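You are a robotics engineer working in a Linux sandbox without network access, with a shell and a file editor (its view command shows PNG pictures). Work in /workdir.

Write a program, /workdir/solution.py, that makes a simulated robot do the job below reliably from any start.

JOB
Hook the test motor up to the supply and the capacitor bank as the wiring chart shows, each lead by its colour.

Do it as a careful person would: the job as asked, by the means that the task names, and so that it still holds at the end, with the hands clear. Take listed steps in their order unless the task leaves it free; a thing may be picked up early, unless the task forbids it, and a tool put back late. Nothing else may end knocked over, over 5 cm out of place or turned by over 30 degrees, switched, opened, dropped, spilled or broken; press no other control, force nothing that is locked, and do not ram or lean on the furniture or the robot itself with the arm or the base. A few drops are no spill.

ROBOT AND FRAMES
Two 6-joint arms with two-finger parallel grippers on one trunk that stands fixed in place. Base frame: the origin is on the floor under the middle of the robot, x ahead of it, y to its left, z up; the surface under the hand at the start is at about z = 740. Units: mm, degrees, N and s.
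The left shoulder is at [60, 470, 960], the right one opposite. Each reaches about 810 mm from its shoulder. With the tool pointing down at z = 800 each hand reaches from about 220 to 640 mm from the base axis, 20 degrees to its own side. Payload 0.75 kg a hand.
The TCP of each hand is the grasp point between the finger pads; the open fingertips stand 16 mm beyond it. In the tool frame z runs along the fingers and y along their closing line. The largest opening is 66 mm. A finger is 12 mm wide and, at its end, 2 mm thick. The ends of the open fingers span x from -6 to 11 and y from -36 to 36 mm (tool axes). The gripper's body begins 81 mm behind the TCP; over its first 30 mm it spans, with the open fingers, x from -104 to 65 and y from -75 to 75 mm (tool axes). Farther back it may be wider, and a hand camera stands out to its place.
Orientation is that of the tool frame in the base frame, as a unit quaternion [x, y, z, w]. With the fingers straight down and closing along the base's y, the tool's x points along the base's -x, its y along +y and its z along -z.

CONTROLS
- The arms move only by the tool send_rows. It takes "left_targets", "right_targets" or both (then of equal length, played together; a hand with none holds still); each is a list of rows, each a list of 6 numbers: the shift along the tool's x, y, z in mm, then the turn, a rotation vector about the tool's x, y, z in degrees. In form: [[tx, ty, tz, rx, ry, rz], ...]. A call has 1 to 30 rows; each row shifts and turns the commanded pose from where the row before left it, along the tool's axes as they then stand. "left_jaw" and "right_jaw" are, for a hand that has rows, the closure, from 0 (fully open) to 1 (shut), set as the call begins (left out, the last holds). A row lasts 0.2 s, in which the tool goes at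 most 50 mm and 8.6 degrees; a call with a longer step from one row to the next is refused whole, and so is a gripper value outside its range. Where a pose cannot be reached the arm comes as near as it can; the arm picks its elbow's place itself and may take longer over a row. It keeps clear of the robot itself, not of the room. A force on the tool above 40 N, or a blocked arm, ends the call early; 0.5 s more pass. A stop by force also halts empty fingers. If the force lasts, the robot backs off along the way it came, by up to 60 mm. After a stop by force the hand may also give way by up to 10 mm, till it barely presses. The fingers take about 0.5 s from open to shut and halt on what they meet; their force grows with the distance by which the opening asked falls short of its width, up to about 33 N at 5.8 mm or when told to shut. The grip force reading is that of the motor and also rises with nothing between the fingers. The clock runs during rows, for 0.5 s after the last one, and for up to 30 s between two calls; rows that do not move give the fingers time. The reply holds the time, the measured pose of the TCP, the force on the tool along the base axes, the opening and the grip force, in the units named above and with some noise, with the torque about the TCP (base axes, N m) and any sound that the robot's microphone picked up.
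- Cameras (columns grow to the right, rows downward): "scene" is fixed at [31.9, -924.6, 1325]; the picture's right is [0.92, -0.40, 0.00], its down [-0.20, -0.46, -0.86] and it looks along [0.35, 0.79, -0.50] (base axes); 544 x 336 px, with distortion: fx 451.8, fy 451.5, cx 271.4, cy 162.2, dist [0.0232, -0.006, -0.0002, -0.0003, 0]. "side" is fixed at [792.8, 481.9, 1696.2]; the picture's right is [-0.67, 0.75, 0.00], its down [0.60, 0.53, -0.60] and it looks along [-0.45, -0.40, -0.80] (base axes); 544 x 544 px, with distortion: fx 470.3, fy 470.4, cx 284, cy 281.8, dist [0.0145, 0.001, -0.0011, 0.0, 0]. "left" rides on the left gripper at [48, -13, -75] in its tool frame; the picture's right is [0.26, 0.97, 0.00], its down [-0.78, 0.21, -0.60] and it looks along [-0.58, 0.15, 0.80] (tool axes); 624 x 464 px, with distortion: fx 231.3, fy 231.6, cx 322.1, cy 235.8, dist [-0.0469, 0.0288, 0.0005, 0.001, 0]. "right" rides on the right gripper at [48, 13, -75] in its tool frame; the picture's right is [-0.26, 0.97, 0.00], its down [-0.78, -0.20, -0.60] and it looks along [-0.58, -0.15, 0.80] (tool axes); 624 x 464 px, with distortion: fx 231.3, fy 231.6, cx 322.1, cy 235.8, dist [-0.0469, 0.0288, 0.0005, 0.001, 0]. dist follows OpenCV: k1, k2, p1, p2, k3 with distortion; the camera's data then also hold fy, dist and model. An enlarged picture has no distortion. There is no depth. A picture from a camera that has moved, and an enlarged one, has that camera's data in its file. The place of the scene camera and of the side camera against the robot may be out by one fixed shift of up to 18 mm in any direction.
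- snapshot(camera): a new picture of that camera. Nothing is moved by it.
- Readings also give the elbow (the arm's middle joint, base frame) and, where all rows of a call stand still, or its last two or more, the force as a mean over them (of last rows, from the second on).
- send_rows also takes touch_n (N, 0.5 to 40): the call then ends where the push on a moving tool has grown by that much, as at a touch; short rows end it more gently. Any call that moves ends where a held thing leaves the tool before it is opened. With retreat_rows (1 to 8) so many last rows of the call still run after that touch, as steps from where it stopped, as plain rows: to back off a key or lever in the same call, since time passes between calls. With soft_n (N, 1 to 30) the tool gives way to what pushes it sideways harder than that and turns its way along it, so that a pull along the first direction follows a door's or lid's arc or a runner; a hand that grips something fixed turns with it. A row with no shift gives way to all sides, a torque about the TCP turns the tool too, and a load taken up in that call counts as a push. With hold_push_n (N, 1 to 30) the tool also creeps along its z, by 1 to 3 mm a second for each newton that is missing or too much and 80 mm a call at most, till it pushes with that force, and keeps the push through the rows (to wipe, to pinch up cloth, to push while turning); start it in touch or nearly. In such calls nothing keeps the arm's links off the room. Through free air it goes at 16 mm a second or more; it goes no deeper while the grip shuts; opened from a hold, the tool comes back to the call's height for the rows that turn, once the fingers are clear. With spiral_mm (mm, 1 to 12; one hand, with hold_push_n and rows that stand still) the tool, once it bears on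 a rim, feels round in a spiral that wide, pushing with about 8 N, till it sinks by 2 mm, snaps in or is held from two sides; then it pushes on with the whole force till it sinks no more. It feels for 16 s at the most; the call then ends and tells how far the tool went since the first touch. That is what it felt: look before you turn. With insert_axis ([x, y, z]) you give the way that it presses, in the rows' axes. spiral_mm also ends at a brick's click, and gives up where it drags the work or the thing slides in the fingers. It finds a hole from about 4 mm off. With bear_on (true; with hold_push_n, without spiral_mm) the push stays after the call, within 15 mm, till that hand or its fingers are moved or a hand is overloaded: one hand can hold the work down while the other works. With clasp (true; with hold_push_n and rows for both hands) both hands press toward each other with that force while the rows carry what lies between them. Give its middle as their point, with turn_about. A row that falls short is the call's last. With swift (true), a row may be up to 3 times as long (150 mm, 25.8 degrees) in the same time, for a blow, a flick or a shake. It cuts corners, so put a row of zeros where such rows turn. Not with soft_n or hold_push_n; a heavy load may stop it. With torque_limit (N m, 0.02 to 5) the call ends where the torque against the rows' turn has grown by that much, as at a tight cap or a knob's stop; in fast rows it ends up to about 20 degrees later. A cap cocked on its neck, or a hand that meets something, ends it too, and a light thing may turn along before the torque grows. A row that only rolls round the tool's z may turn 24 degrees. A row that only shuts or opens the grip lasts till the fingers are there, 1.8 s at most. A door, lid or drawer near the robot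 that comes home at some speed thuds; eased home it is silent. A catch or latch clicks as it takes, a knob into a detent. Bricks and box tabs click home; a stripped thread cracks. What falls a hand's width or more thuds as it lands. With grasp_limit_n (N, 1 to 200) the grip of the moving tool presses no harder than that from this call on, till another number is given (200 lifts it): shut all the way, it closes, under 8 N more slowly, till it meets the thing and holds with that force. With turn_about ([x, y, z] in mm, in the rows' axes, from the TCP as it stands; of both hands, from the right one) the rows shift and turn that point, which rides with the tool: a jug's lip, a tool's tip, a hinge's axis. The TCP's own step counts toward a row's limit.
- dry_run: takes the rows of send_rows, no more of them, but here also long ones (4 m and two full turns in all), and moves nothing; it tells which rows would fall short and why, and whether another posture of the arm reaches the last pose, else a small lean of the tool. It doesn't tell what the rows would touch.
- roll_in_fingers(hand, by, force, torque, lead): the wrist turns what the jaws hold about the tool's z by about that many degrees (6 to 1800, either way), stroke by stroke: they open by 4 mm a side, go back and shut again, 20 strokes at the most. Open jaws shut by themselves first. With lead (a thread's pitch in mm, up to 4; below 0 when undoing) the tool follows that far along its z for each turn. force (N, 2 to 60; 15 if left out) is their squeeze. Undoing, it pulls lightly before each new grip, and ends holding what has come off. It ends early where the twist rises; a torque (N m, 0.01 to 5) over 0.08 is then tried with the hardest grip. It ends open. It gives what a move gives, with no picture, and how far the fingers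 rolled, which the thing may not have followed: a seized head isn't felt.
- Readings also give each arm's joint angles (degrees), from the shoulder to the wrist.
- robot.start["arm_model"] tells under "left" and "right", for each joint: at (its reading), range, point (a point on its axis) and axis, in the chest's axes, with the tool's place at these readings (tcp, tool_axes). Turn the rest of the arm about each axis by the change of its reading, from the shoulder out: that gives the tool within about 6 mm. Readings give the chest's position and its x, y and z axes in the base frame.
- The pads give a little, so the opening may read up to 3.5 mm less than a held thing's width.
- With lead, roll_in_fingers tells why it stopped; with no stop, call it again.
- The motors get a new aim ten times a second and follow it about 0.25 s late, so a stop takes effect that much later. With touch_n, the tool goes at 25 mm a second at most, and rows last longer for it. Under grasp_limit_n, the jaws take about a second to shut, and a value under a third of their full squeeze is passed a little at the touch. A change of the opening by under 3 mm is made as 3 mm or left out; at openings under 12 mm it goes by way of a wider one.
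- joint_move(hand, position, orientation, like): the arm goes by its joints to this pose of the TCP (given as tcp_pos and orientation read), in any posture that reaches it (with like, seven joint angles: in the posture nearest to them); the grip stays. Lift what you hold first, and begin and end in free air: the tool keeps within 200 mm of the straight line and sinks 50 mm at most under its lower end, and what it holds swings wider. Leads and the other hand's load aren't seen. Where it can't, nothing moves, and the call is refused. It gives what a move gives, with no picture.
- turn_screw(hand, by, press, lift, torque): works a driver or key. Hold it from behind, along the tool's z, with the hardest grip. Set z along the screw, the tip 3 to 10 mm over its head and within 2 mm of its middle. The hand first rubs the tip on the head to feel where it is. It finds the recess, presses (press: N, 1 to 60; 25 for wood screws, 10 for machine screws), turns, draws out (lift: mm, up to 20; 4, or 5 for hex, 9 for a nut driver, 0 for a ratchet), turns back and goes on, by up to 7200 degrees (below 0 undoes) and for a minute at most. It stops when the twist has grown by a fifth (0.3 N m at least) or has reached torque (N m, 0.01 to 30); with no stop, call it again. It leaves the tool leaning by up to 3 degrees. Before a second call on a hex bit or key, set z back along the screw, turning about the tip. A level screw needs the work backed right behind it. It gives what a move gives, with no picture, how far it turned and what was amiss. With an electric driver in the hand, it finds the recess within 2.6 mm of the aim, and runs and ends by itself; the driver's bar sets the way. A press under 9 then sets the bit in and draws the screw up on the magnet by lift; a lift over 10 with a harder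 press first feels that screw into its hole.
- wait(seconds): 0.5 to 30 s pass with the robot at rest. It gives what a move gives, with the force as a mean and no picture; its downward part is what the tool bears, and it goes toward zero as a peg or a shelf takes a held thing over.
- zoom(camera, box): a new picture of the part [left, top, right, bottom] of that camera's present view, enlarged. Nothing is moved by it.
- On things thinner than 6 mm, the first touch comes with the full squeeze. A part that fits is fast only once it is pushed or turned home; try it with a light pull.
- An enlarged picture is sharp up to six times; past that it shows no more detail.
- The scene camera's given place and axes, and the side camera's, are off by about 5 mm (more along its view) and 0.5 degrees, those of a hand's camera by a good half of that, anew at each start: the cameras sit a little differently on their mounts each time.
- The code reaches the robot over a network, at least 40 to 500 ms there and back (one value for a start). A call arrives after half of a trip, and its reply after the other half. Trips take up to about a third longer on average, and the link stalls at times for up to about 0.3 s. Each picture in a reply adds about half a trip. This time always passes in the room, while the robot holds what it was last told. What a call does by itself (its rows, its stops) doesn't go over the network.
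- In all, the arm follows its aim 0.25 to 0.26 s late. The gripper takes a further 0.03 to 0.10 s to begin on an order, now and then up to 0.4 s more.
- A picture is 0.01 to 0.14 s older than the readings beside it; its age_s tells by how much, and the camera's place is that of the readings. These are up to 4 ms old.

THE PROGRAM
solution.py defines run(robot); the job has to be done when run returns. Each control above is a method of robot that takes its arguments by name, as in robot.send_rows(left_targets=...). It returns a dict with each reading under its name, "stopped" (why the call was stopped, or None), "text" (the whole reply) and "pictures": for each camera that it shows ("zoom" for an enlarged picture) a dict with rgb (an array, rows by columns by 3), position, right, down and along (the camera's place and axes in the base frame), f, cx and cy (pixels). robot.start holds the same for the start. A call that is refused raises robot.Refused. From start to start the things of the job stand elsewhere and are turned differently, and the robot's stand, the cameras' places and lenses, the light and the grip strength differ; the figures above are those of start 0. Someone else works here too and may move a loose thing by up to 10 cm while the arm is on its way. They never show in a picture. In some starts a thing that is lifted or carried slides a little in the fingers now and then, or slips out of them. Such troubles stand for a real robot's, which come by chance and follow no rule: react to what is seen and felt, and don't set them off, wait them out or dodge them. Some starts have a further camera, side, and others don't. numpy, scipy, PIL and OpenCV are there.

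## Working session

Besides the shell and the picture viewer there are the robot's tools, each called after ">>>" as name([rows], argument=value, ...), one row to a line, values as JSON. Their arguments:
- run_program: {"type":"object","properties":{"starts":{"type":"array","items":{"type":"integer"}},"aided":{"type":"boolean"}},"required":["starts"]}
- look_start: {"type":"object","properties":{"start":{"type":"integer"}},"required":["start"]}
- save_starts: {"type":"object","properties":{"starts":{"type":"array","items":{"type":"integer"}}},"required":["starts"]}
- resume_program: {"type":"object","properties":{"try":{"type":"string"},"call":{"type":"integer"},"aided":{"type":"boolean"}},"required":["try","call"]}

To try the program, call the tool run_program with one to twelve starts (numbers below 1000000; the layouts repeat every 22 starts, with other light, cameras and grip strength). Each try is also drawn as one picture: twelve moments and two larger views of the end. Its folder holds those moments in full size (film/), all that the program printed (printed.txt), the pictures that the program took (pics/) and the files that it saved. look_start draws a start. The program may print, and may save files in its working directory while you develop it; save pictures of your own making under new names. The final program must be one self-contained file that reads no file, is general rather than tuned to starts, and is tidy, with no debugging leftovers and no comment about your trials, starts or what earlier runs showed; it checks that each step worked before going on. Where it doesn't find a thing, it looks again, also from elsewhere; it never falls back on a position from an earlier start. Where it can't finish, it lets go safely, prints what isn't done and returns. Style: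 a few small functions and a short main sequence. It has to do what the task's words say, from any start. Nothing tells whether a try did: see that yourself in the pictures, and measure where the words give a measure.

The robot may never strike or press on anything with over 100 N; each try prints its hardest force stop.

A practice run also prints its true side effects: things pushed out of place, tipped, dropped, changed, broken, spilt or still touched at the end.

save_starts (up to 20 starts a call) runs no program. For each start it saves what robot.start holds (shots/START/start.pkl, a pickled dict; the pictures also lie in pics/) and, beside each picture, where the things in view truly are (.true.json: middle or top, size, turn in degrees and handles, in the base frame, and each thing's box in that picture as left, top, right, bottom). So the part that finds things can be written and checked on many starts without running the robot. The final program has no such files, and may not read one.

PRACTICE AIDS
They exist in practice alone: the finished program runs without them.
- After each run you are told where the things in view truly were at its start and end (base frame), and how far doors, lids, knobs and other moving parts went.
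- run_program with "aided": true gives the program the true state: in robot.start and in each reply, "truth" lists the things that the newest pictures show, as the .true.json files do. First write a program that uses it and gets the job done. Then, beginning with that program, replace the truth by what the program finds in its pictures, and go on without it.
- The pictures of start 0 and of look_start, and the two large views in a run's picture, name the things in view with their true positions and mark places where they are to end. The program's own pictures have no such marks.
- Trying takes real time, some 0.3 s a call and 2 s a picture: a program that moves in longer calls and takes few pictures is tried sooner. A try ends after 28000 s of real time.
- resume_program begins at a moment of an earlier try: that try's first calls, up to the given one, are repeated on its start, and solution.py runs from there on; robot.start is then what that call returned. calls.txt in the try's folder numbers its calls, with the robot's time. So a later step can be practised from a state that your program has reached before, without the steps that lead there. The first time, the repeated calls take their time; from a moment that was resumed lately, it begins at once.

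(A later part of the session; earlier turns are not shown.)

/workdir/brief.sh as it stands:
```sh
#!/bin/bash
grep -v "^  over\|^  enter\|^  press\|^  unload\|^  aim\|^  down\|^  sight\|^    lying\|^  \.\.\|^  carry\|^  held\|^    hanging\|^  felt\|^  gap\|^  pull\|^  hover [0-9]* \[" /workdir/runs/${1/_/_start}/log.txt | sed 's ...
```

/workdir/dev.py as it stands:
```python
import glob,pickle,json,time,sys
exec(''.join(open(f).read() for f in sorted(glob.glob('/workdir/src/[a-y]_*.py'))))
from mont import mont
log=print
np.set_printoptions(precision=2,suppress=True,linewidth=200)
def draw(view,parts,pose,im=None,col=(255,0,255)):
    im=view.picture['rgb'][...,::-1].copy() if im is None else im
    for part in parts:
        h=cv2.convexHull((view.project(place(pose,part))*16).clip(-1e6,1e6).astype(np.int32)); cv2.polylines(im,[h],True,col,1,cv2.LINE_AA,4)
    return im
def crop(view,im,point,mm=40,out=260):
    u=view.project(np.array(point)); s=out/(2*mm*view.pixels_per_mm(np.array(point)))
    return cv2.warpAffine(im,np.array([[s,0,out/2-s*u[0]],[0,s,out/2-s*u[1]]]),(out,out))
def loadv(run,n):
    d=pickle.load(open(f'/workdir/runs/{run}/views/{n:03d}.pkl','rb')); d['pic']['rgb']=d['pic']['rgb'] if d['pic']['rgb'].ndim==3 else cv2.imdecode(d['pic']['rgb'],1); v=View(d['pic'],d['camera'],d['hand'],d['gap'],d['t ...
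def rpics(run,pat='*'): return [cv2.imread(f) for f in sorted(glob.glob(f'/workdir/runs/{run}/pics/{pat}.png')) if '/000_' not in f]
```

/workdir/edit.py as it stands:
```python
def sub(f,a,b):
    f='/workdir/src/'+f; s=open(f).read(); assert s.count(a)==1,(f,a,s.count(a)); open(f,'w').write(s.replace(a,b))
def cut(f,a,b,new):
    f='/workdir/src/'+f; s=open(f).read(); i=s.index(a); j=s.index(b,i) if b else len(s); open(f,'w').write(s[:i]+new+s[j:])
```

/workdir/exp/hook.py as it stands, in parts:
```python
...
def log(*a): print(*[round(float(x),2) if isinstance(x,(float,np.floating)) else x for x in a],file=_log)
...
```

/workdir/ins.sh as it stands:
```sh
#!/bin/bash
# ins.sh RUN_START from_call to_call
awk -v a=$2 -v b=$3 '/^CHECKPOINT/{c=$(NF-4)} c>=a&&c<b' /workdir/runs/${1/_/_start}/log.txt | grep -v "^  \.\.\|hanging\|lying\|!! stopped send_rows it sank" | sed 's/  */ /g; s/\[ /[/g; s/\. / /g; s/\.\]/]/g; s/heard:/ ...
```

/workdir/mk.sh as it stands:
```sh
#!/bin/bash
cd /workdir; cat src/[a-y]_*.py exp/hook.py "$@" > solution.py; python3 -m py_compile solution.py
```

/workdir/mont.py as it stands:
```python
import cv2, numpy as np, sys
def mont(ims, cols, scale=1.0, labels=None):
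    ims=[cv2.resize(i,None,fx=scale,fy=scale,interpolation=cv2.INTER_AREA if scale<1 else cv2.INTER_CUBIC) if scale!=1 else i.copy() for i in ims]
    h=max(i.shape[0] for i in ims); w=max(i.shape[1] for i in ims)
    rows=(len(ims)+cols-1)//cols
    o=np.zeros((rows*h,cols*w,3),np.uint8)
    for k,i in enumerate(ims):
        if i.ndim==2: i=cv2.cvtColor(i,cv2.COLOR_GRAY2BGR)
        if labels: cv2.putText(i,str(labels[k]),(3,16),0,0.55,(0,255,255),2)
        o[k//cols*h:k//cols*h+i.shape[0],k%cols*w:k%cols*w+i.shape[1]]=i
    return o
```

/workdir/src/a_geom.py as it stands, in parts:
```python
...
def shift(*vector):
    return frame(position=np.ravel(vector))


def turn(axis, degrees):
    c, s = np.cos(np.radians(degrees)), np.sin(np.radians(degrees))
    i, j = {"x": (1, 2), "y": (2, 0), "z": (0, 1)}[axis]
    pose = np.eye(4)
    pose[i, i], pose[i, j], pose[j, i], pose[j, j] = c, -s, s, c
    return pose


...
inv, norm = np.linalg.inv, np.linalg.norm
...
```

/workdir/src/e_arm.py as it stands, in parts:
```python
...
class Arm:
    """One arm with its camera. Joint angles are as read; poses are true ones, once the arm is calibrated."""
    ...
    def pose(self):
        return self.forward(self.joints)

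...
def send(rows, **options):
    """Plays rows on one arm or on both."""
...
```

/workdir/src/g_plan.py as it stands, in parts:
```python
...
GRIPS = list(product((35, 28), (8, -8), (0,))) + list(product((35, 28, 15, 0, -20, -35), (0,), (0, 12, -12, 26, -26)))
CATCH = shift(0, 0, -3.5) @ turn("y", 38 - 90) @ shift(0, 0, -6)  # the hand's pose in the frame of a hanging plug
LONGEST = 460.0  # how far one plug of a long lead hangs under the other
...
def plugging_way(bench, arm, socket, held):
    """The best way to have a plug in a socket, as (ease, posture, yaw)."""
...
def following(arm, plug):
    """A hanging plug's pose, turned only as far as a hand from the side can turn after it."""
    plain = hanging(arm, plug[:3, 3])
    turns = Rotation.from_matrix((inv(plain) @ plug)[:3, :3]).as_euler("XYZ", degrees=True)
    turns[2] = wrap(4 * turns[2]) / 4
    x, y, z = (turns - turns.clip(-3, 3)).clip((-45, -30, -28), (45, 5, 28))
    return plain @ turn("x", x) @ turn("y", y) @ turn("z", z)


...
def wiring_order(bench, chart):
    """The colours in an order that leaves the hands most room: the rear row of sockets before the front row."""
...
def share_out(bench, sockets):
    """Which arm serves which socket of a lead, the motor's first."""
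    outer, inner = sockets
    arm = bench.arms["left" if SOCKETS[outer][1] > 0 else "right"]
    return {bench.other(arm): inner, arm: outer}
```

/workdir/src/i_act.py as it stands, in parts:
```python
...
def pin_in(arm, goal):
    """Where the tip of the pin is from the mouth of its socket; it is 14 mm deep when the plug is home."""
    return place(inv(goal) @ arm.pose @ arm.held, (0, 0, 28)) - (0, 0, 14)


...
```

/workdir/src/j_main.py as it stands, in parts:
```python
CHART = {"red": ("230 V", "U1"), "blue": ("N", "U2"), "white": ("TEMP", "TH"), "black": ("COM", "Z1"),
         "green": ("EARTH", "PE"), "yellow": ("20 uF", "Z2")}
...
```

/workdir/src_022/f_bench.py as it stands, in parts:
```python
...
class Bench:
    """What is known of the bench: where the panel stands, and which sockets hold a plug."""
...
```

```bash
cd /workdir && grep -E "^\[|carry" /tmp/mock0/log.txt | cut -c1-160; grep -E "CHECKPOINT white|setback|carry" /tmp/mock0/log.txt | tail -30 | cut -c1-100 | head -12; cat > t67.py <<'E'
from dev import *
U2=pickle.load(open('U2.pkl','rb'))
class R: start=pickle.load(open('shots/0/start.pkl','rb'))
arms={n:Arm(R,n) for n in('left','right')}; b=Bench(arms)
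for L in range(22):
    b.panel=shift(*U2[L][:2],788); b.filled={}; out=[]
    for c in wiring_order(b,CHART):
        for arm,s in share_out(b,CHART[c]).items():
            e=[plugging_way(b,arm,s,inv(CATCH)@turn('y',t)@shift(0,0,0))[0] for t in (0,-9,9)]
            if min(e)<-22: out.append(f'{s}:{e[0]:.0f}/{e[1]:.0f}/{e[2]:.0f}')
            b.filled[s]=0
    print(L,U2[L][:2].round(),*out)
E
python3 t67.py
```

```text
[337.5 -36.5 788.    0.    0.    0. ] [0. 0. 0. 0. 0. 0. 0. 0. 0. 0. 0. 0.] [0. 0. 0. 0. 0. 0. 0. 0. 0. 0. 0. 0.]
['black', 'blue', 'red', 'yellow', 'green', 'white']
  carry Z1 [ 65.6  17.7 108.4  76.9  21.5 -93. ] [ 77.2  53.9  67.5 -63.2  54.5 104.8] -10 -0.62
  carry COM [ 41.6  -0.4 131.  -52.2  49.5  88.7] [ 71.5  27.  125.6 -87.5  51.1 145.8] 0 0.0
  carry U2 [ 70.8  16.7 107.5  39.7  11.1 -53.6] [ 75.7  44.5  87.3 -61.9  63.  123.4] -10 -0.78
  carry N [ 54.1   8.2 120.1 -52.2  49.   88.5] [ 74.9  34.2 109.1 -77.8  54.  134.5] 0 0.0
  carry U1 [ 58.1  25.1  99.   73.8  46.2 -92.9] [ 76.8  50.9  73.7 -58.5  67.3 117.1] -10 -0.78
  carry 230 V [ 50.    4.6 124.8 -52.1  49.   88.1] [ 73.1  29.9 118.8 -83.1  52.1 141. ] 0 0.0
  carry PE [ 62.   20.5 104.9  76.2  32.1 -81. ] [  66.7   28.2  123.4 -148.7   25.8  161.7] 50 -18.81
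  carry EARTH [ 59.4   3.4 126.2 -51.9  49.   88. ] [ 74.3  58.1  58.3 -37.4 104.9 138.4] 60 -16.16
CHECKPOINT white call 4119 clock 0.0 view 1086
CHECKPOINT white call 4158 clock 0.0 view 1095
CHECKPOINT white call 4182 clock 0.0 view 1101
CHECKPOINT white call 4208 clock 0.0 view 1107
CHECKPOINT white call 4236 clock 0.0 view 1113
CHECKPOINT white call 4262 clock 0.0 view 1119
CHECKPOINT white call 4303 clock 0.0 view 1128
CHECKPOINT white call 4327 clock 0.0 view 1134
CHECKPOINT white call 4355 clock 0.0 view 1140
CHECKPOINT white call 4381 clock 0.0 view 1146
CHECKPOINT white call 4407 clock 0.0 view 1152
CHECKPOINT white call 4448 clock 0.0 view 1161
0 [337. -36.] Z2:-17/-11/-33 20 uF:-15/-5/-26 PE:-24/-12/-42 EARTH:-10/-4/-30 TH:-36/-15/-52 TEMP:-10/-5/-48
1 [383. -61.]
2 [393.  60.]
3 [ 392. -106.] Z1:-11/-6/-inf
4 [513. -58.] Z1:-15/-13/-inf
5 [439. -32.]
6 [455.  99.] U1:-15/-14/-inf
7 [441.  -2.]
8 [446. 102.] U1:-15/-13/-inf
9 [354.  67.] Z2:-5/-1/-24
10 [403.  17.]
11 [414.  49.]
12 [462.  74.] U1:-12/-8/-inf
13 [497.  41.]
14 [515.  -0.]
15 [457.  22.]
16 [389. -59.]
17 [504.  47.]
18 [395. -60.]
19 [442. -34.]
20 [433. -10.]
21 [391.  64.]
```

```bash
cd /workdir && python3 - <<'E'
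from edit import *
sub('g_plan.py','turn("y", 38 - 90)','turn("y", 41 - 90)')
sub('g_plan.py','(turns - turns.clip(-3, 3)).clip((-45, -30, -28), (45, 5, 28))','(turns - turns.clip((-3, -6, -3), (3, 0, 3))).clip((-45, -33, -28), (45, 2, 28))')
E
sed -i 's/for t in (0,-9,9)/for t in (0,-6,6)/' t67.py; python3 t67.py | grep :; ./brief.sh 022_48 | grep -v plugs | sed -n 1,40p | cut -c1-120
```

```text
0 [337. -36.] PE:-19/-12/-29 TH:-31/-15/-42
panel [522  -60  788  0  0  -5]
[506.9 -43.6 788.7 0  0  1.2] [-2.1 -0.5 0.3 3.2 1.1 0.5 1.8 0.5 0.7 0.2 0.3 0.2] [0.6 0.2 -0.6 -0.2 -2.4 0.5 0.2 1.1 0.
['red', 'black', 'blue', 'yellow', 'green', 'white']
CP red call 39 clock 89.9 view 17
 plan 0.0 left (35, 0, 0) [20.3 54.7 68.9 -32.3 25.4 -135.5]
CP red call 62 clock 119.5 view 26
 !! stopped send_rows the held thing left the tool; the commanded pose is now the move
 setback stopped in row 7 (left hand): the held thing left the tool; the commanded pose is now the measured one
CP red call 69 clock 128.9 view 26
 plan -3.14 left (35, 0, 0) [24.5 58.1 61.8 -31.9 30.1 -133.9]
CP red call 98 clock 159.9 view 39
 catch [-0.1 -1.5 -1  0.1 -0.3 -0.1] [45.4 26.2 89.3 60.1 39.3 -82.8]
 hang 455.41 [-0.3 2.3 4.8]
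CP red call 129 clock 222.3 view 45
 upstream [1.7 -1.8 0  ]
 !! stopped send_rows it sank and bears again, or is held from two sides; the com press_home
 seated U1 True
CP red call 150 clock 263.8 view 49
 upstream [1.7 1.6 -0  ]
 !! stopped send_rows it sank and bears again, or is held from two sides; the com press_home
 seated 230 V True
CP black call 172 clock 298.4 view 53
 plan 0.0 right (35, 0, 0) [1.3 50.3 77.9 26.5 22.6 141.8]
CP black call 197 clock 329.6 view 65
 setback the hanging plug is not in sight
CP black call 216 clock 376.0 view 67
 setback the hanging plug is not in sight
CP black call 228 clock 392.4 view 69
 setback the hanging plug is not in sight
CP black call 240 clock 408.8 view 71
 setback the hanging plug is not in sight
CP black call 252 clock 425.4 view 73
 setback the hanging plug is not in sight
CP black call 264 clock 442.0 view 75
 setback the hanging plug is not in sight
CP black call 276 clock 458.6 view 77
 setback the hanging plug is not in sight
CP black call 288 clock 475.1 view 79
 setback the hanging plug is not in sight
CP blue call 307 clock 513.7 view 81
```

```bash
cd /workdir && cat > exp/e11.py <<'E'
_n=[0]
def feel_in(arm, goal):
    _n[0]+=1; push,wide=[(4,7),(9,7),(6,5)][_n[0]%3]
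    log('  over', pin_in(arm, goal), arm.reply['clock'], 'push', push)
    with suppress(Setback):
        send({arm: np.zeros((3, 6))}, hold_push_n=push, spiral_mm=wide, insert_axis=(-arm.pose[2, :3]).tolist())
    x, y, depth = pin_in(arm, goal)
    log('  felt', pin_in(arm, goal), arm.force, arm.reply['clock'], arm.heard)
    return depth > 4.0 and np.hypot((x + 1) / 3.5, y / 2.5) < 1
E
./mk.sh; python3 mock.py 0 459 0.3 20; ./mk.sh exp/e11.py; rm -rf src_024; cp -r src src_024
```

```text
black twist 81; blue twist -110; red twist -100; green twist 24; white twist -190; Not done: the yellow lead is not plugged into 20 uF.
Not done: the yellow lead is not plugged into Z2.
mock done 0 1234 room plug_in/advance -1; slack change_places/hand_over 21; slack roll_over/hand_over 15
```

>>> run_program(starts=[59,69,70,88], aided=true)

```text
start 59: the program ran to its end; ended at 1508 s after 763 calls; force stops 0; side effects: none; picture: runs/024_start59/film.png
truly, at the start (base frame, mm): red test lead middle [517.0, 313.0, 743.0]; red test plug middle [612.0, 407.0, 746.0], turned -55.0 degrees; red test plug middle [638.0, 371.0, 746.0], turned -55.0 degrees; blue test lead middle [389.0, 462.0, 743.0]; blue test plug middle [495.0, 543.0, 746.0], turned -62.0 degrees; blue test plug middle [516.0, 504.0, 746.0], turned -62.0 degrees; green test lead middle [513.0, 284.0, 745.0]; green test plug middle [615.0, 243.0, 746.0], turned -56.0 degrees; green test plug middle [527.0, 161.0, 746.0], turned -91.0 degrees; white test lead middle [492.0, -238.0, 743.0]; white test plug middle [580.0, -166.0, 746.0], turned -114.0 degrees; white test plug middle [561.0, -207.0, 746.0], turned -114.0 degrees; black test lead middle [414.0, -547.0, 743.0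]; black test plug middle [527.0, -476.0, 746.0], turned -67.0 degrees; black test plug middle [545.0, -518.0, 746.0], turned -67.0 degrees; yellow test lead middle [468.0, -328.0, 743.0]
truly, at the end (base frame, mm): red test lead middle [519.0, 86.0, 812.0]; red test plug middle [451.0, 42.0, 795.0], turned 10.0 degrees; red test plug middle [451.0, 165.0, 803.0], turned 90.0 degrees; blue test lead middle [527.0, 53.0, 853.0]; blue test plug middle [451.0, 0.0, 795.0], turned -1.0 degrees; blue test plug middle [451.0, 123.0, 803.0], turned 89.0 degrees; green test lead middle [484.0, 60.0, 824.0]; green test plug middle [411.0, 0.0, 795.0], turned -90.0 degrees; green test plug middle [411.0, 123.0, 803.0], turned 120.0 degrees; white test lead middle [360.0, 94.0, 808.0]; white test plug middle [411.0, 165.0, 804.0], turned -98.0 degrees; white test plug middle [411.0, 42.0, 796.0], turned 102.0 degrees; black test lead middle [523.0, -59.0, 872.0]; black test plug middle [451.0, -123.0, 803.0], turned 90.0 degrees; black test plug middle [451.0, -42.0, 795.0], turned 168.0 degrees; yellow test lead middle [474.0, -109.0, 873.0]

start 69: the program ran to its end; ended at 1686 s after 887 calls; force stops 0; side effects: none; picture: runs/024_start69/film.png
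truly, at the start (base frame, mm): red test lead middle [474.0, 316.0, 743.0]; red test plug middle [601.0, 275.0, 746.0], turned -118.0 degrees; red test plug middle [580.0, 235.0, 746.0], turned -118.0 degrees; blue test lead middle [387.0, 450.0, 743.0]; blue test plug middle [514.0, 407.0, 746.0], turned -118.0 degrees; blue test plug middle [492.0, 368.0, 746.0], turned -118.0 degrees; green test lead middle [428.0, 153.0, 743.0]; green test plug middle [550.0, 151.0, 746.0], turned -83.0 degrees; green test plug middle [556.0, 106.0, 746.0], turned -83.0 degrees; white test lead middle [435.0, -362.0, 743.0]; white test plug middle [494.0, -256.0, 746.0], turned -92.0 degrees; white test plug middle [493.0, -301.0, 746.0], turned -92.0 degrees; black test lead middle [535.0, -482.0, 743.0]; black test plug middle [637.0, -416.0, 746.0], turned -115.0 degrees; black test plug middle [618.0, -457.0, 746.0], turned -115.0 degrees; yellow test lead middle [389.0, -496.0, 743.0]
truly, at the end (base frame, mm): red test lead middle [470.0, -7.0, 852.0]; red test plug middle [401.0, 65.0, 803.0], turned 89.0 degrees; red test plug middle [401.0, -58.0, 795.0], turned -20.0 degrees; blue test lead middle [472.0, -55.0, 870.0]; blue test plug middle [401.0, -100.0, 795.0], turned -20.0 degrees; blue test plug middle [401.0, 23.0, 804.0], turned 90.0 degrees; green test lead middle [430.0, -32.0, 873.0]; green test plug middle [361.0, 23.0, 804.0], turned -90.0 degrees; green test plug middle [361.0, -100.0, 795.0], turned -40.0 degrees; white test lead middle [354.0, 22.0, 831.0]; white test plug middle [361.0, 65.0, 806.0], turned -2.0 degrees; white test plug middle [361.0, -58.0, 795.0], turned 69.0 degrees; black test lead middle [443.0, -196.0, 808.0]; black test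 plug middle [401.0, -142.0, 795.0], turned -149.0 degrees; black test plug middle [401.0, -223.0, 803.0], turned 89.0 degrees; yellow test lead middle [433.0, -186.0, 830.0]

start 70: the program ran to its end; ended at 1732 s after 813 calls; force stops 0; side effects: none; picture: runs/024_start70/film.png
truly, at the start (base frame, mm): red test lead middle [564.0, 274.0, 743.0]; red test plug middle [694.0, 304.0, 746.0], turned -87.0 degrees; red test plug middle [697.0, 259.0, 746.0], turned -87.0 degrees; blue test lead middle [498.0, 445.0, 743.0]; blue test plug middle [630.0, 424.0, 746.0], turned -109.0 degrees; blue test plug middle [616.0, 381.0, 746.0], turned -109.0 degrees; green test lead middle [458.0, 211.0, 743.0]; green test plug middle [566.0, 222.0, 746.0], turned -64.0 degrees; green test plug middle [586.0, 181.0, 746.0], turned -64.0 degrees; white test lead middle [403.0, -309.0, 743.0]; white test plug middle [536.0, -298.0, 746.0], turned -95.0 degrees; white test plug middle [533.0, -342.0, 746.0], turned -95.0 degrees; black test lead middle [547.0, -433.0, 743.0]; black test plug middle [669.0, -378.0, 746.0], turned -75.0 degrees; black test plug middle [681.0, -422.0, 746.0], turned -75.0 degrees; yellow test lead middle [557.0, -202.0, 764.0]
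truly, at the end (base frame, mm): red test lead middle [568.0, 43.0, 831.0]; red test plug middle [501.0, 115.0, 803.0], turned 89.0 degrees; red test plug middle [501.0, -8.0, 795.0], turned 2.0 degrees; blue test lead middle [573.0, -1.0, 876.0]; blue test plug middle [501.0, -50.0, 795.0], turned -2.0 degrees; blue test plug middle [501.0, 73.0, 803.0], turned 88.0 degrees; green test lead middle [510.0, 61.0, 851.0]; green test plug middle [461.0, 73.0, 803.0], turned 90.0 degrees; green test plug middle [461.0, -50.0, 795.0], turned -92.0 degrees; white test lead middle [520.0, 80.0, 873.0]; white test plug middle [461.0, 115.0, 803.0], turned 159.0 degrees; white test plug middle [461.0, -8.0, 795.0], turned 89.0 degrees; black test lead middle [579.0, -120.0, 866.0]; black test plug middle [501.0, -173.0, 803.0], turned 89.0 degrees; black test plug middle [501.0, -92.0, 795.0], turned 141.0 degrees; yellow test lead middle [528.0, -140.0, 826.0]

start 88: the program ran to its end; ended at 1241 s after 656 calls; force stops 0; side effects: mt white lead is still touched; picture: runs/024_start88/film.png
truly, at the start (base frame, mm): red test lead middle [278.0, 359.0, 745.0]; red test plug middle [412.0, 359.0, 747.0], turned -103.0 degrees; red test plug middle [404.0, 315.0, 746.0], turned -98.0 degrees; blue test lead middle [292.0, 400.0, 744.0]; blue test plug middle [383.0, 487.0, 746.0], turned -65.0 degrees; blue test plug middle [423.0, 453.0, 746.0], turned -62.0 degrees; green test lead middle [340.0, 243.0, 743.0]; green test plug middle [472.0, 218.0, 746.0], turned -111.0 degrees; green test plug middle [456.0, 176.0, 746.0], turned -111.0 degrees; white test lead middle [422.0, -354.0, 744.0]; white test plug middle [546.0, -297.0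, 746.0], turned -74.0 degrees; white test plug middle [551.0, -339.0, 746.0], turned -80.0 degrees; black test lead middle [455.0, -414.0, 744.0]; black test plug middle [586.0, -439.0, 746.0], turned -110.0 degrees; black test plug middle [571.0, -482.0, 746.0], turned -111.0 degrees; yellow test lead middle [341.0, -353.0, 745.0]
truly, at the end (base frame, mm): red test lead middle [424.0, 41.0, 850.0]; red test plug middle [351.0, -8.0, 795.0], turned 170.0 degrees; red test plug middle [351.0, 115.0, 803.0], turned -91.0 degrees; blue test lead middle [426.0, -1.0, 863.0]; blue test plug middle [351.0, -50.0, 795.0], turned -11.0 degrees; blue test plug middle [351.0, 73.0, 803.0], turned 89.0 degrees; green test lead middle [384.0, 22.0, 863.0]; green test plug middle [311.0, 73.0, 803.0], turned 130.0 degrees; green test plug middle [311.0, -50.0, 796.0], turned -1.0 degrees; white test lead middle [248.0, 49.0, 846.0]; white test plug middle [311.0, 115.0, 803.0], turned 87.0 degrees; white test plug middle [311.0, -8.0, 795.0], turned -107.0 degrees; black test lead middle [427.0, -114.0, 873.0]; black test plug middle [351.0, -173.0, 803.0], turned 88.0 degrees; black test plug middle [351.0, -92.0, 795.0], turned 169.0 degrees; yellow test lead middle [369.0, -150.0, 894.0]
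```

```bash
cd /workdir; for s in 59 69 70 88; do echo == $s; grep -E "setback|CHECKPOINT|awkward 90|inspect|flipped" runs/024_start$s/log.txt | awk '/CHECKPOINT/{if($2!=c){printf "\n%s:",$2;c=$2}; printf " %s",$4; next} {printf " [%s]",substr($0,1,70)}'; echo; cat runs/024_start$s/printed.txt; done
```

```text
== 59

red: 43 65 94 116
black: 139 163 193 215
blue: 238 268 298 322
white: 345 378 [  awkward 90 6.69 6.52 [  34.2   -2.    68.9 -105.1  -56.6  -63.1]] 414 [  awkward 90 3.98 6.56 [  43.8    3.    93.2  -31.3  -69.6 -130.5]] 452 473
yellow: 495 523 [  awkward 90 4.16 6.56 [  36.5   -3.5   90.1  -56.4  -55.5 -107.8]] 558 580
green: 599 622 [  awkward 90 11.62 12.32 [  35.5   -1.9   68.8 -103.6  -59.6  -63.1]] 656 [  awkward 90 6.63 6.59 [  41.2    0.2   98.6  -38.1  -64.7 -128.4]] 693 714 [  inspect 189 {'115 V': 1.0, '230 V': 0.42, 'N': 0.42, 'AUX': 1.0, 'TE] [  inspect 191 {'U1': 0.25, 'U2': 0.39, 'Z1': 0.42, 'TH': 0.33, 'PE': 0] [  inspect 193 {'COM': 0.22, '12 uF': 1.0, '16 uF': 0.85, '20 uF': 0.49]
== 69

black: 39 63 [  awkward 90 6.48 6.66 [  45.9   -7.1   98.   -48.4  -54.7 -123. ]] 98 122
blue: 144 164 194 217
red: 239 262 292 314
yellow: 337 365 395 418
green: 440 470 498 528 550
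white: 569 655 [  awkward 90 6.55 6.61 [  41.4   -8.4   76.3 -109.8  -51.7  -64.8]] [  flipped [ 54.8 -26.4 110.8  18.2   0.8 -13.3] [ 38.8   2.1  73.6   0] 690 [  awkward 90 3.01 6.42 [  50.    -5.   102.   -32.3  -60.2 -136.9]] [ setback the hanging plug is not in sight] 719 [  awkward 90 16.21 6.56 [ 64.4 -10.2  87.5 -91.9   1.  -98. ]] [ setback the hanging plug is not in sight] 741 [  flipped [ 61.7 -21.1 100.9 -92.4   2.  -94.7] [  45.8   -7.1  106.5 ] [ setback it found no way there; nothing moved] 755 784 [ setback the hanging plug is not in sight] 807 830 852 [  inspect 236 {'115 V': 1.0, '230 V': 0.34, 'N': 0.39, 'AUX': 1.0, 'TE]
== 70

red: 39 63 92 112
black: 135 161 191 217
blue: 240 261 292 312
yellow: 336 363 393 423 446
green: 470 493 [  awkward 90 5.06 6.54 [  32.7   11.    52.2 -108.5  -64.6  -60.2]] 529 [ setback the fingers did not close on the hanging plug] 559 582 [ setback stopped in row 3 (left hand): the held thing left the tool; t] 599 618 649 672
white: 692 722 751 772 [  inspect 192 {'115 V': 1.0, '230 V': 0.44, 'N': 0.32, 'AUX': 1.0, 'TE] [  inspect 194 {'U1': 0.48, 'U2': 0.5, 'Z1': 0.14, 'TH': 0.28, 'PE': 0.] [  inspect 196 {'COM': 0.55, '12 uF': 1.0, '16 uF': 0.73, '20 uF': 0.32]
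== 88

black: 43 71 101 121
blue: 141 160 190 212
red: 235 260 290 310
white: 333 [ setback the plug is not where it was] 356 382 412 433
yellow: 455 484 514 536
green: 554 573 602 621 [  inspect 171 {'U1': 0.46, 'U2': 0.25, 'Z1': 0.39, 'TH': 0.23, 'PE': 0] [  inspect 173 {'COM': 0.51, '12 uF': 1.0, '16 uF': 1.0, '20 uF': 0.21,]
```

View /workdir/runs/024_start88/film.png

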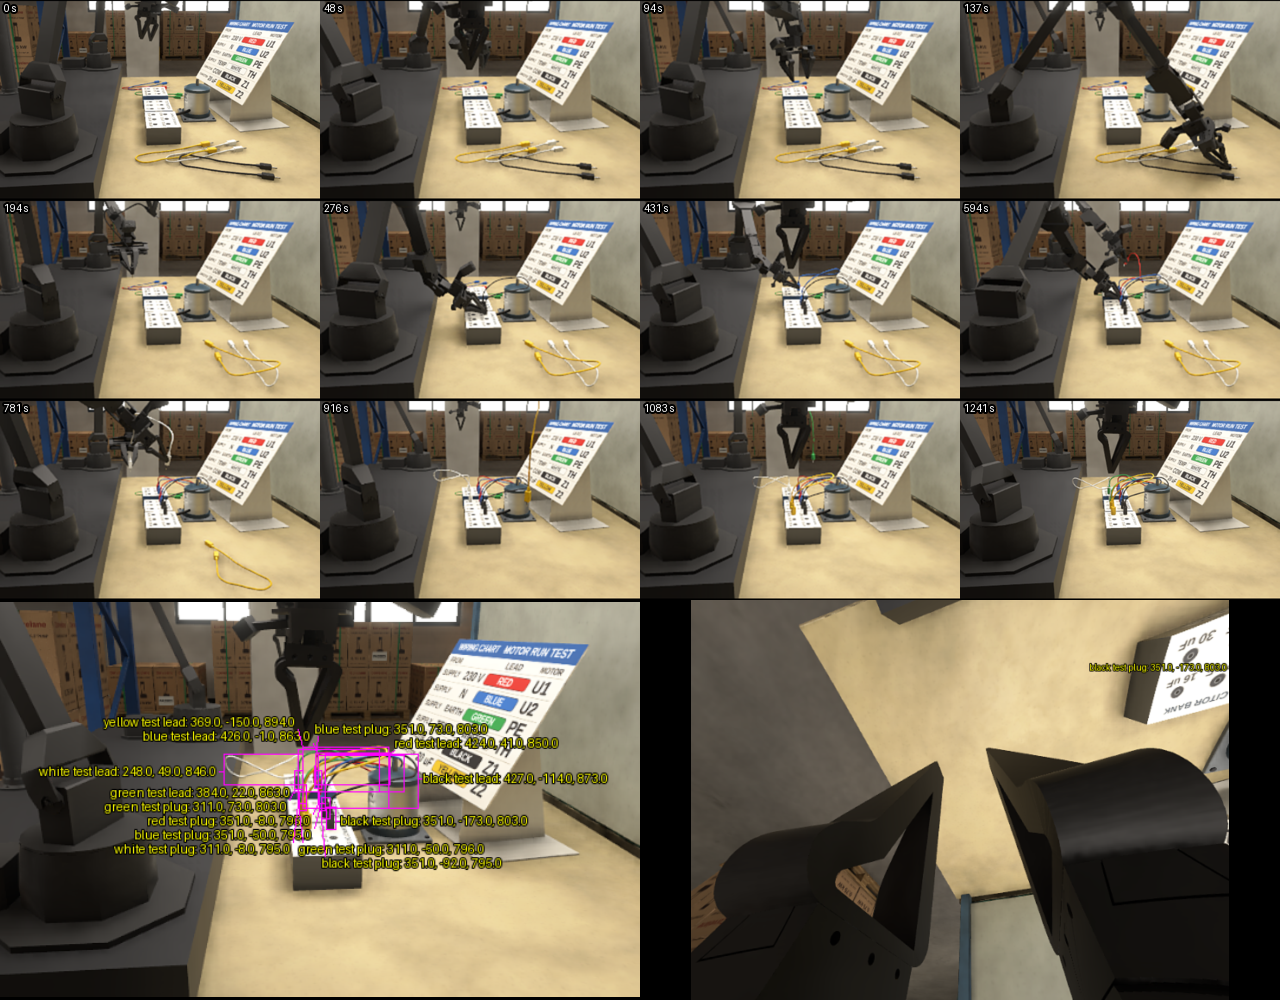

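```bash
cd /workdir && cat ov.py; ls runs/024_start88/over | tr '\n' ' '; python3 ov.py 024_88 395 460 w=430 cols=3; ./ins.sh 024_88 356 455
```

```text
import cv2,glob,sys
from mont import mont
ims=[]; w=420; cols=3
for a in sys.argv[1:]:
    if a.startswith('w='): w=int(a[2:]); continue
    if a.startswith('cols='): cols=int(a[5:]); continue
    if '_' in a: r=a.replace('_','_start'); continue
    fs=sorted(glob.glob(f'runs/{r}/over/*'))
    f=fs[-1] if a=='end' else min(fs,key=lambda f:abs(int(f.split('/')[-1][:4])-int(a)))
    ims.append((f,r))
out=[]
for f,r in ims:
    im=cv2.resize(cv2.imread(f),(w,int(w*.8)),interpolation=cv2.INTER_AREA); cv2.putText(im,r[9:]+':'+f.split('/')[-1][:-4],(3,14),0,.5,(0,255,255),1); out.append(im)
cv2.imwrite('v/a.png',mont(out,cols))
0073_rolled.jpg 0075_lifted.jpg 0077_circled.jpg 0096_rolled.jpg 0098_aside.jpg 0103_carried.jpg 0119_released.jpg 0123_carried.jpg 0138_released.jpg 0140_black.jpg 0162_rolled.jpg 0164_lifted.jpg 0166_circled.jpg 0185_rolled.jpg 0187_aside.jpg 0192_carried.jpg 0210_released.jpg 0214_carried.jpg 0232_released.jpg 0234_blue.jpg 0263_rolled.jpg 0265_lifted.jpg 0267_circled.jpg 0285_rolled.jpg 0287_aside.jpg 0292_carried.jpg 0308_released.jpg 0312_carried.jpg 0330_released.jpg 0332_red.jpg 0352_setback.jpg 0385_rolled.jpg 0387_lifted.jpg 0389_circled.jpg 0407_rolled.jpg 0409_aside.jpg 0414_carried.jpg 0430_released.jpg 0435_carried.jpg 0452_released.jpg 0454_white.jpg 0487_rolled.jpg 0489_lifted.jpg 0491_circled.jpg 0509_rolled.jpg 0511_aside.jpg 0516_carried.jpg 0534_released.jpg 0538_carried.jpg 0551_released.jpg 0553_yellow.jpg 0575_rolled.jpg 0577_lifted.jpg 0579_circled.jpg 0597_rolled.jpg 0599_aside.jpg 0604_carried.jpg 0619_released.jpg 0623_carried.jpg 0642_released.jpg 0644_green.jpg CHECKPOINT white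 call 356 clock 683.9 view 97
 plugs [(array([231., -259., -41]), 79, 3, np.float32(0.0)), (array([185., -259., -41]), 90, -3, np.float32(0.0))]
 plan -2.67 right (35, -8, 0) [6.6 47 85.9 45.9 41.6 80.7]
 hover 106 [2.4 -0.9 0.1 0.4 -2.5 0.4]
 hover 107 [3 -1.1 0 0.6 -1.2 2.9]
 down [0.9 0.9 0 -0.3 0.2 -0.5] 0.49 [1.3 0.5 2.4]
 gap 11.9
 held 108 [-0.9 0.4 -1.2 1 -0.7 0.6] 0.66 11.9
CHECKPOINT white call 382 clock 713.0 view 109
 awkward 0 2.91 2.32 [94.1 20.8 59.9 -129.6 85.5 -97.6]
 catch [0 0 -3.4] [-1.8 -4.7 -2.9] [0.4 -0.9 0.2 0.1 -0.3 -0 ] [64.4 11.8 110.9 60.9 16.3 -72.8]
 gap 11.9
 hang 457.33 [4.5 -3.2 0.6]
 held 113 [-1 0.3 0.1 -0.9 -2.9 -0.3] 0.71 11.9
 held 114 [-1.5 0.4 -1.3 1.1 -0.1 -0.1] 0.64 11.9
CHECKPOINT white call 412 clock 781.1 view 115
 carry TH [59.2 -15.6 129.3 -52.3 50.1 86.3] [58.6 31.5 119.6 151.8 24.7 -162.1] 70 -16.06
 held 115 [-1.4 0.3 -1 0.7 1 1.7] 0.66 11.9
 aim 116 [0.7 0.2 -0.3] [-0.2 -0.5 -0.1] 6 1.0
 held 117 [-1 0.3 -1.2 0.8 -0.2 1 ] 0.69 11.9
 aim 118 [0.9 0.7 -0.3] [-0.2 -0 -0.2] 5 1.0
 upstream [2.7 0.3 0 ]
 over [3.1 0.7 -2.3] 797.7 push 9
 !! stopped send_rows it sank and bears again, or is held from two sides; the com press_home
 felt [-0.2 0.8 12.6] [-2.2 -3.2 9.1] 806.3  snap
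 unload [0 0.7 12.7] [0.1 -0.1 -0.3]  snap
 seated TH True
CHECKPOINT white call 433 clock 822.9 view 119
 carry TEMP [27.3 -9.9 141 57.8 15.9 -69.5] [74.6 26.5 117.9 -69.8 43.6 131.7] 0 -3.98
 held 119 [-0.7 0.2 0.2 -0.1 -2.6 0.3] 0.75 11.9
 aim 120 [-1.7 -0.4 -0 ] [0.4 -0.1 0.2] 5 1.0
 held 121 [-0.6 0.1 0.2 -0.3 -2.8 0.1] 0.71 11.9
 aim 122 [-1.5 -0.6 -0 ] [0.4 -0 0.3] 5 1.0
 upstream [0.9 1.5 0 ]
 over [1.6 1.1 -3.1] 835.1 push 6
 !! stopped send_rows it sank and bears again, or is held from two sides; the com press_home
 felt [0.8 0.1 9.2] [-2.6 3.4 8.1] 843.7 
 press 14 [1 0.1 9.5] [0.7 -2.4 9.3] 
 press 20 [1.5 -0.2 13.6] [5 -4.9 9.9]  snap
 unload [1.2 0 13.5] [0.1 1.1 0.3]  snap
 seated TEMP True
```

View /workdir/v/a.png

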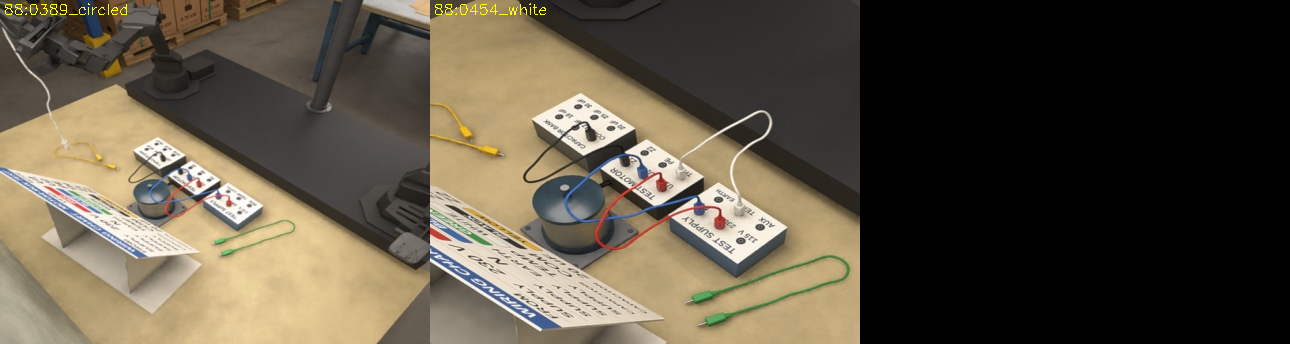

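```bash
cd /workdir && cat > crp.py <<'E'
import cv2,glob,sys,numpy as np
from mont import mont
r=sys.argv[1].replace('_','_start'); x0,y0,x1,y1=map(int,sys.argv[2].split(',')); fs=sorted(glob.glob(f'runs/{r}/over/*')); out=[]
for a in sys.argv[3:]:
    f=min(fs,key=lambda f:abs(int(f.split('/')[-1][:4])-int(a))); im=cv2.imread(f)
    if f[-8:-4] in('lled','fted','cled','side','ried','ased','nged'): im=im[y0:y1,x0:x1]
    im=cv2.resize(im,(400,int(400*(y1-y0)/(x1-x0))),interpolation=cv2.INTER_CUBIC); cv2.putText(im,f.split('/')[-1][:-4],(3,14),0,.5,(0,255,255),1); out.append(im)
cv2.imwrite('v/a.png',mont(out,3))
E
python3 crp.py 024_88 120,110,420,380 409 414 430 435 452 644
```

```text
(no output)
```

View /workdir/v/a.png

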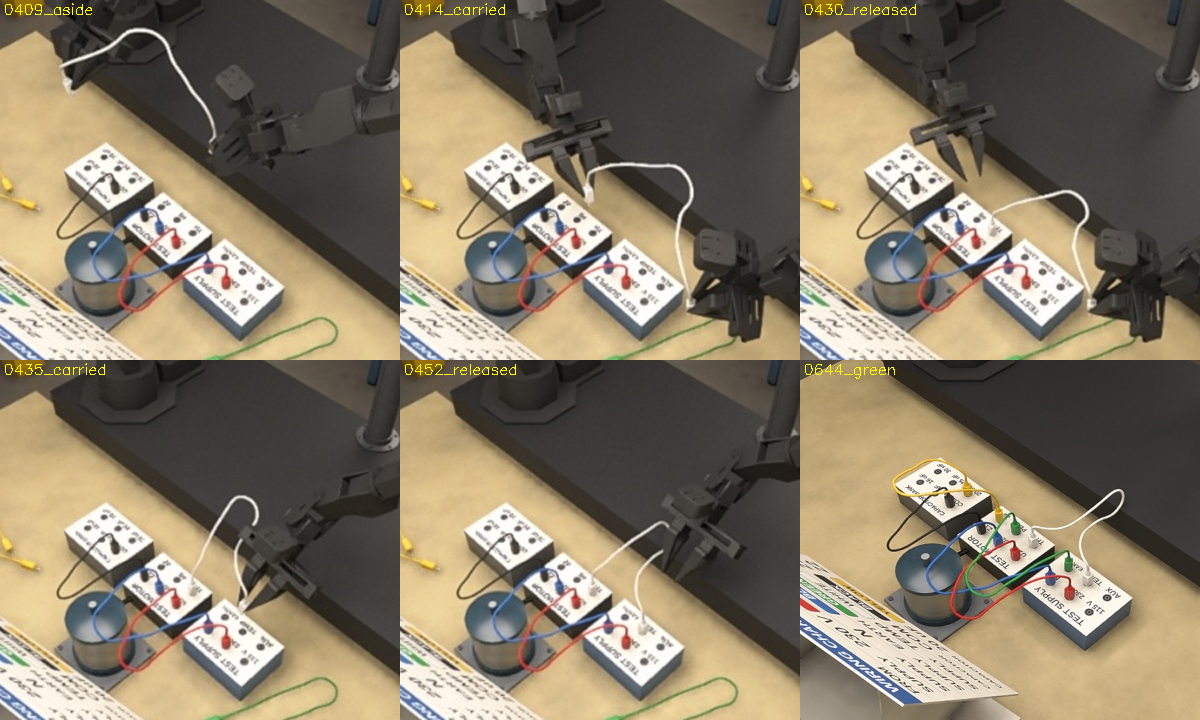

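```bash
cd /workdir && python3 ov.py 024_59 end 024_69 end 024_70 end w=430 cols=3; ./ins.sh 024_69 569 900 | grep -v "^ hover\|^ down\|^ aim\|upstream" | cut -c1-120
```

```text
CHECKPOINT white call 569 clock 1114.6 view 141
 plugs []
 plugs []
 plugs []
 plugs []
 plugs []
 plugs []
 plugs []
 plugs [(array([85., -156., -41]), -2, -7, np.float32(0.01)), (array([84., -201., -41]), -2, -5, np.float32(0.0))]
 plan -19.88 right (0, 0, 0) [22.5 38.9 92.8 -2 49.4 -158 ]
 gap 12.0
CHECKPOINT white call 655 clock 1239.8 view 189
 awkward 0 38.06 6.69 [91.4 21.1 37.1 -92.1 91.7 -123.6]
 awkward 90 6.55 6.61 [41.4 -8.4 76.3 -109.8 -51.7 -64.8]
 catch [37.1 -2.5 -17.6] [-0.2 -7.4 86.3] [0.3 0.6 0.1 -0 0.4 0 ] [54.3 26.8 92.9 69.2 41.4 -50.7]
 gap 12.0
 hang 447.59 [4.9 -8.5 12.7]
 flipped [54.8 -26.4 110.8 18.2 0.8 -13.3] [38.8 2.1 73.6 0 104.5 23.2]
 held 195 [2.3 -0.2 -0.1 -0.2 -2.7 -0.1] 0.69 12.0
CHECKPOINT white call 690 clock 1311.8 view 196
 awkward 0 31.66 3.0 [82.3 13 80.5 -135.5 87.7 -81.9]
 awkward 90 3.01 6.42 [50 -5 102 -32.3 -60.2 -136.9]
CHECKPOINT white call 719 clock 1374.4 view 202
 awkward 0 31.49 3.0 [82.6 19.3 67.5 -134 82.9 -87.2]
 awkward 90 16.21 6.56 [64.4 -10.2 87.5 -91.9 1 -98 ]
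CHECKPOINT white call 741 clock 1413.9 view 208
 awkward 0 30.95 3.0 [81.6 7.3 89.9 -134.7 89.1 -79.2]
 flipped [61.7 -21.1 100.9 -92.4 2 -94.7] [45.8 -7.1 106.5 -34.5 -65.8 -131.5]
 setback it found no way there; nothing moved
CHECKPOINT white call 755 clock 1435.2 view 210
 plugs [(array([-100., 393., -41]), -117, -2, np.float32(0.0)), (array([10., 407., -41]), -72, -9, np.float32(0.0))]
 plan -3.5 left (28, 0, 0) [12.2 27.4 125 62.9 28 61 ]
 gap 12.0
 held 217 [-0.5 -0.2 -1.5 1.1 -8.1 -0.1] 0.67 12.0
CHECKPOINT white call 784 clock 1493.2 view 218
 awkward 0 4.28 6.49 [85.8 23.3 61.6 -126.9 83.8 -93 ]
CHECKPOINT white call 807 clock 1542.0 view 222
 awkward 0 4.89 6.48 [85.7 9.9 74.1 -126.8 83.2 -93.2]
 catch [-34 -3.7 -19 ] [-3.9 1.8 -3.2] [-0.6 0.2 -0.7 -0.1 -0.2 -0.3] [47.4 36.3 75.5 66.5 76.8 -73.5]
 gap 12.0
 hang 438.71 [-0.2 -22.1 9.3]
 held 226 [-0.2 -0 0.5 0.3 1.8 1.4] 0.69 12.0
 held 227 [-1.5 -0.2 -3.4 -0.2 -7.6 0.2] 0.69 12.0
CHECKPOINT white call 830 clock 1582.1 view 228
 carry TH [47.4 36.5 75.7 66.3 76.9 -73.4] [72.6 45.7 83.9 -60 67.6 121.5] -20 -1.25
 held 228 [-0.7 -0.1 1.4 0.5 4.7 1 ] 0.66 12.0
 held 230 [-0.9 -0.1 1.4 0.5 4.4 -0.1] 0.69 12.0
 over [1.2 -1.8 -1.2] 1596.8 push 6
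 !! stopped send_rows it sank and bears again, or is held from two sides; the com press_home
 felt [1.1 0.8 6.2] [-2.1 -2.8 6.5] 1602.5 
 press 14 [1.3 0.6 6.3] [2 -0.2 7 ] 
 press 20 [1.6 0.2 12.6] [1.9 2.2 15.9]  snap
 unload [1.5 0.5 12.7] [0.6 2.6 -0 ]  snap
 seated TH True
CHECKPOINT white call 852 clock 1621.0 view 232
 carry TEMP [53 13.4 110.6 -46.6 49.4 73.8] [72.7 38 101.4 -77.3 54 129 ] 0 0.0
 held 232 [-1.4 -0.2 -3.4 0 -6.8 0 ] 0.7 12.0
 held 234 [-1.4 -0.3 -3.5 -0.1 -7.2 0.7] 0.66 12.0
 over [1.6 1.5 -3.5] 1631.4 push 4
 !! stopped send_rows it sank and bears again, or is held from two sides; the com press_home
 felt [0.3 -0.1 7.9] [0.4 -0.6 5.5] 1637.6 
 press 14 [0.3 0.3 9.2] [1.1 -0.1 7.9] 
 press 20 [0.2 0 11.7] [2 -3.9 15.6] 
 press 25 [0.1 0.1 12.2] [1.2 3.5 25.4] 
 press 29 [0.3 0.4 12.7] [-1 0 28.8] 
 press 32 [0.4 0.5 12.9] [-0.2 -2.1 31.5] 
 press 33 [3.2 1.1 18.2] [0.4 -1.8 33 ]  snap
 unload [3.2 0.7 17.7] [0.3 1.2 0.4]  snap
 seated TEMP True
 inspect 236 {'115 V': 1.0, '230 V': 0.34, 'N': 0.39, 'AUX': 1.0, 'TEMP': 0.29, 'EARTH': 0.44}
```

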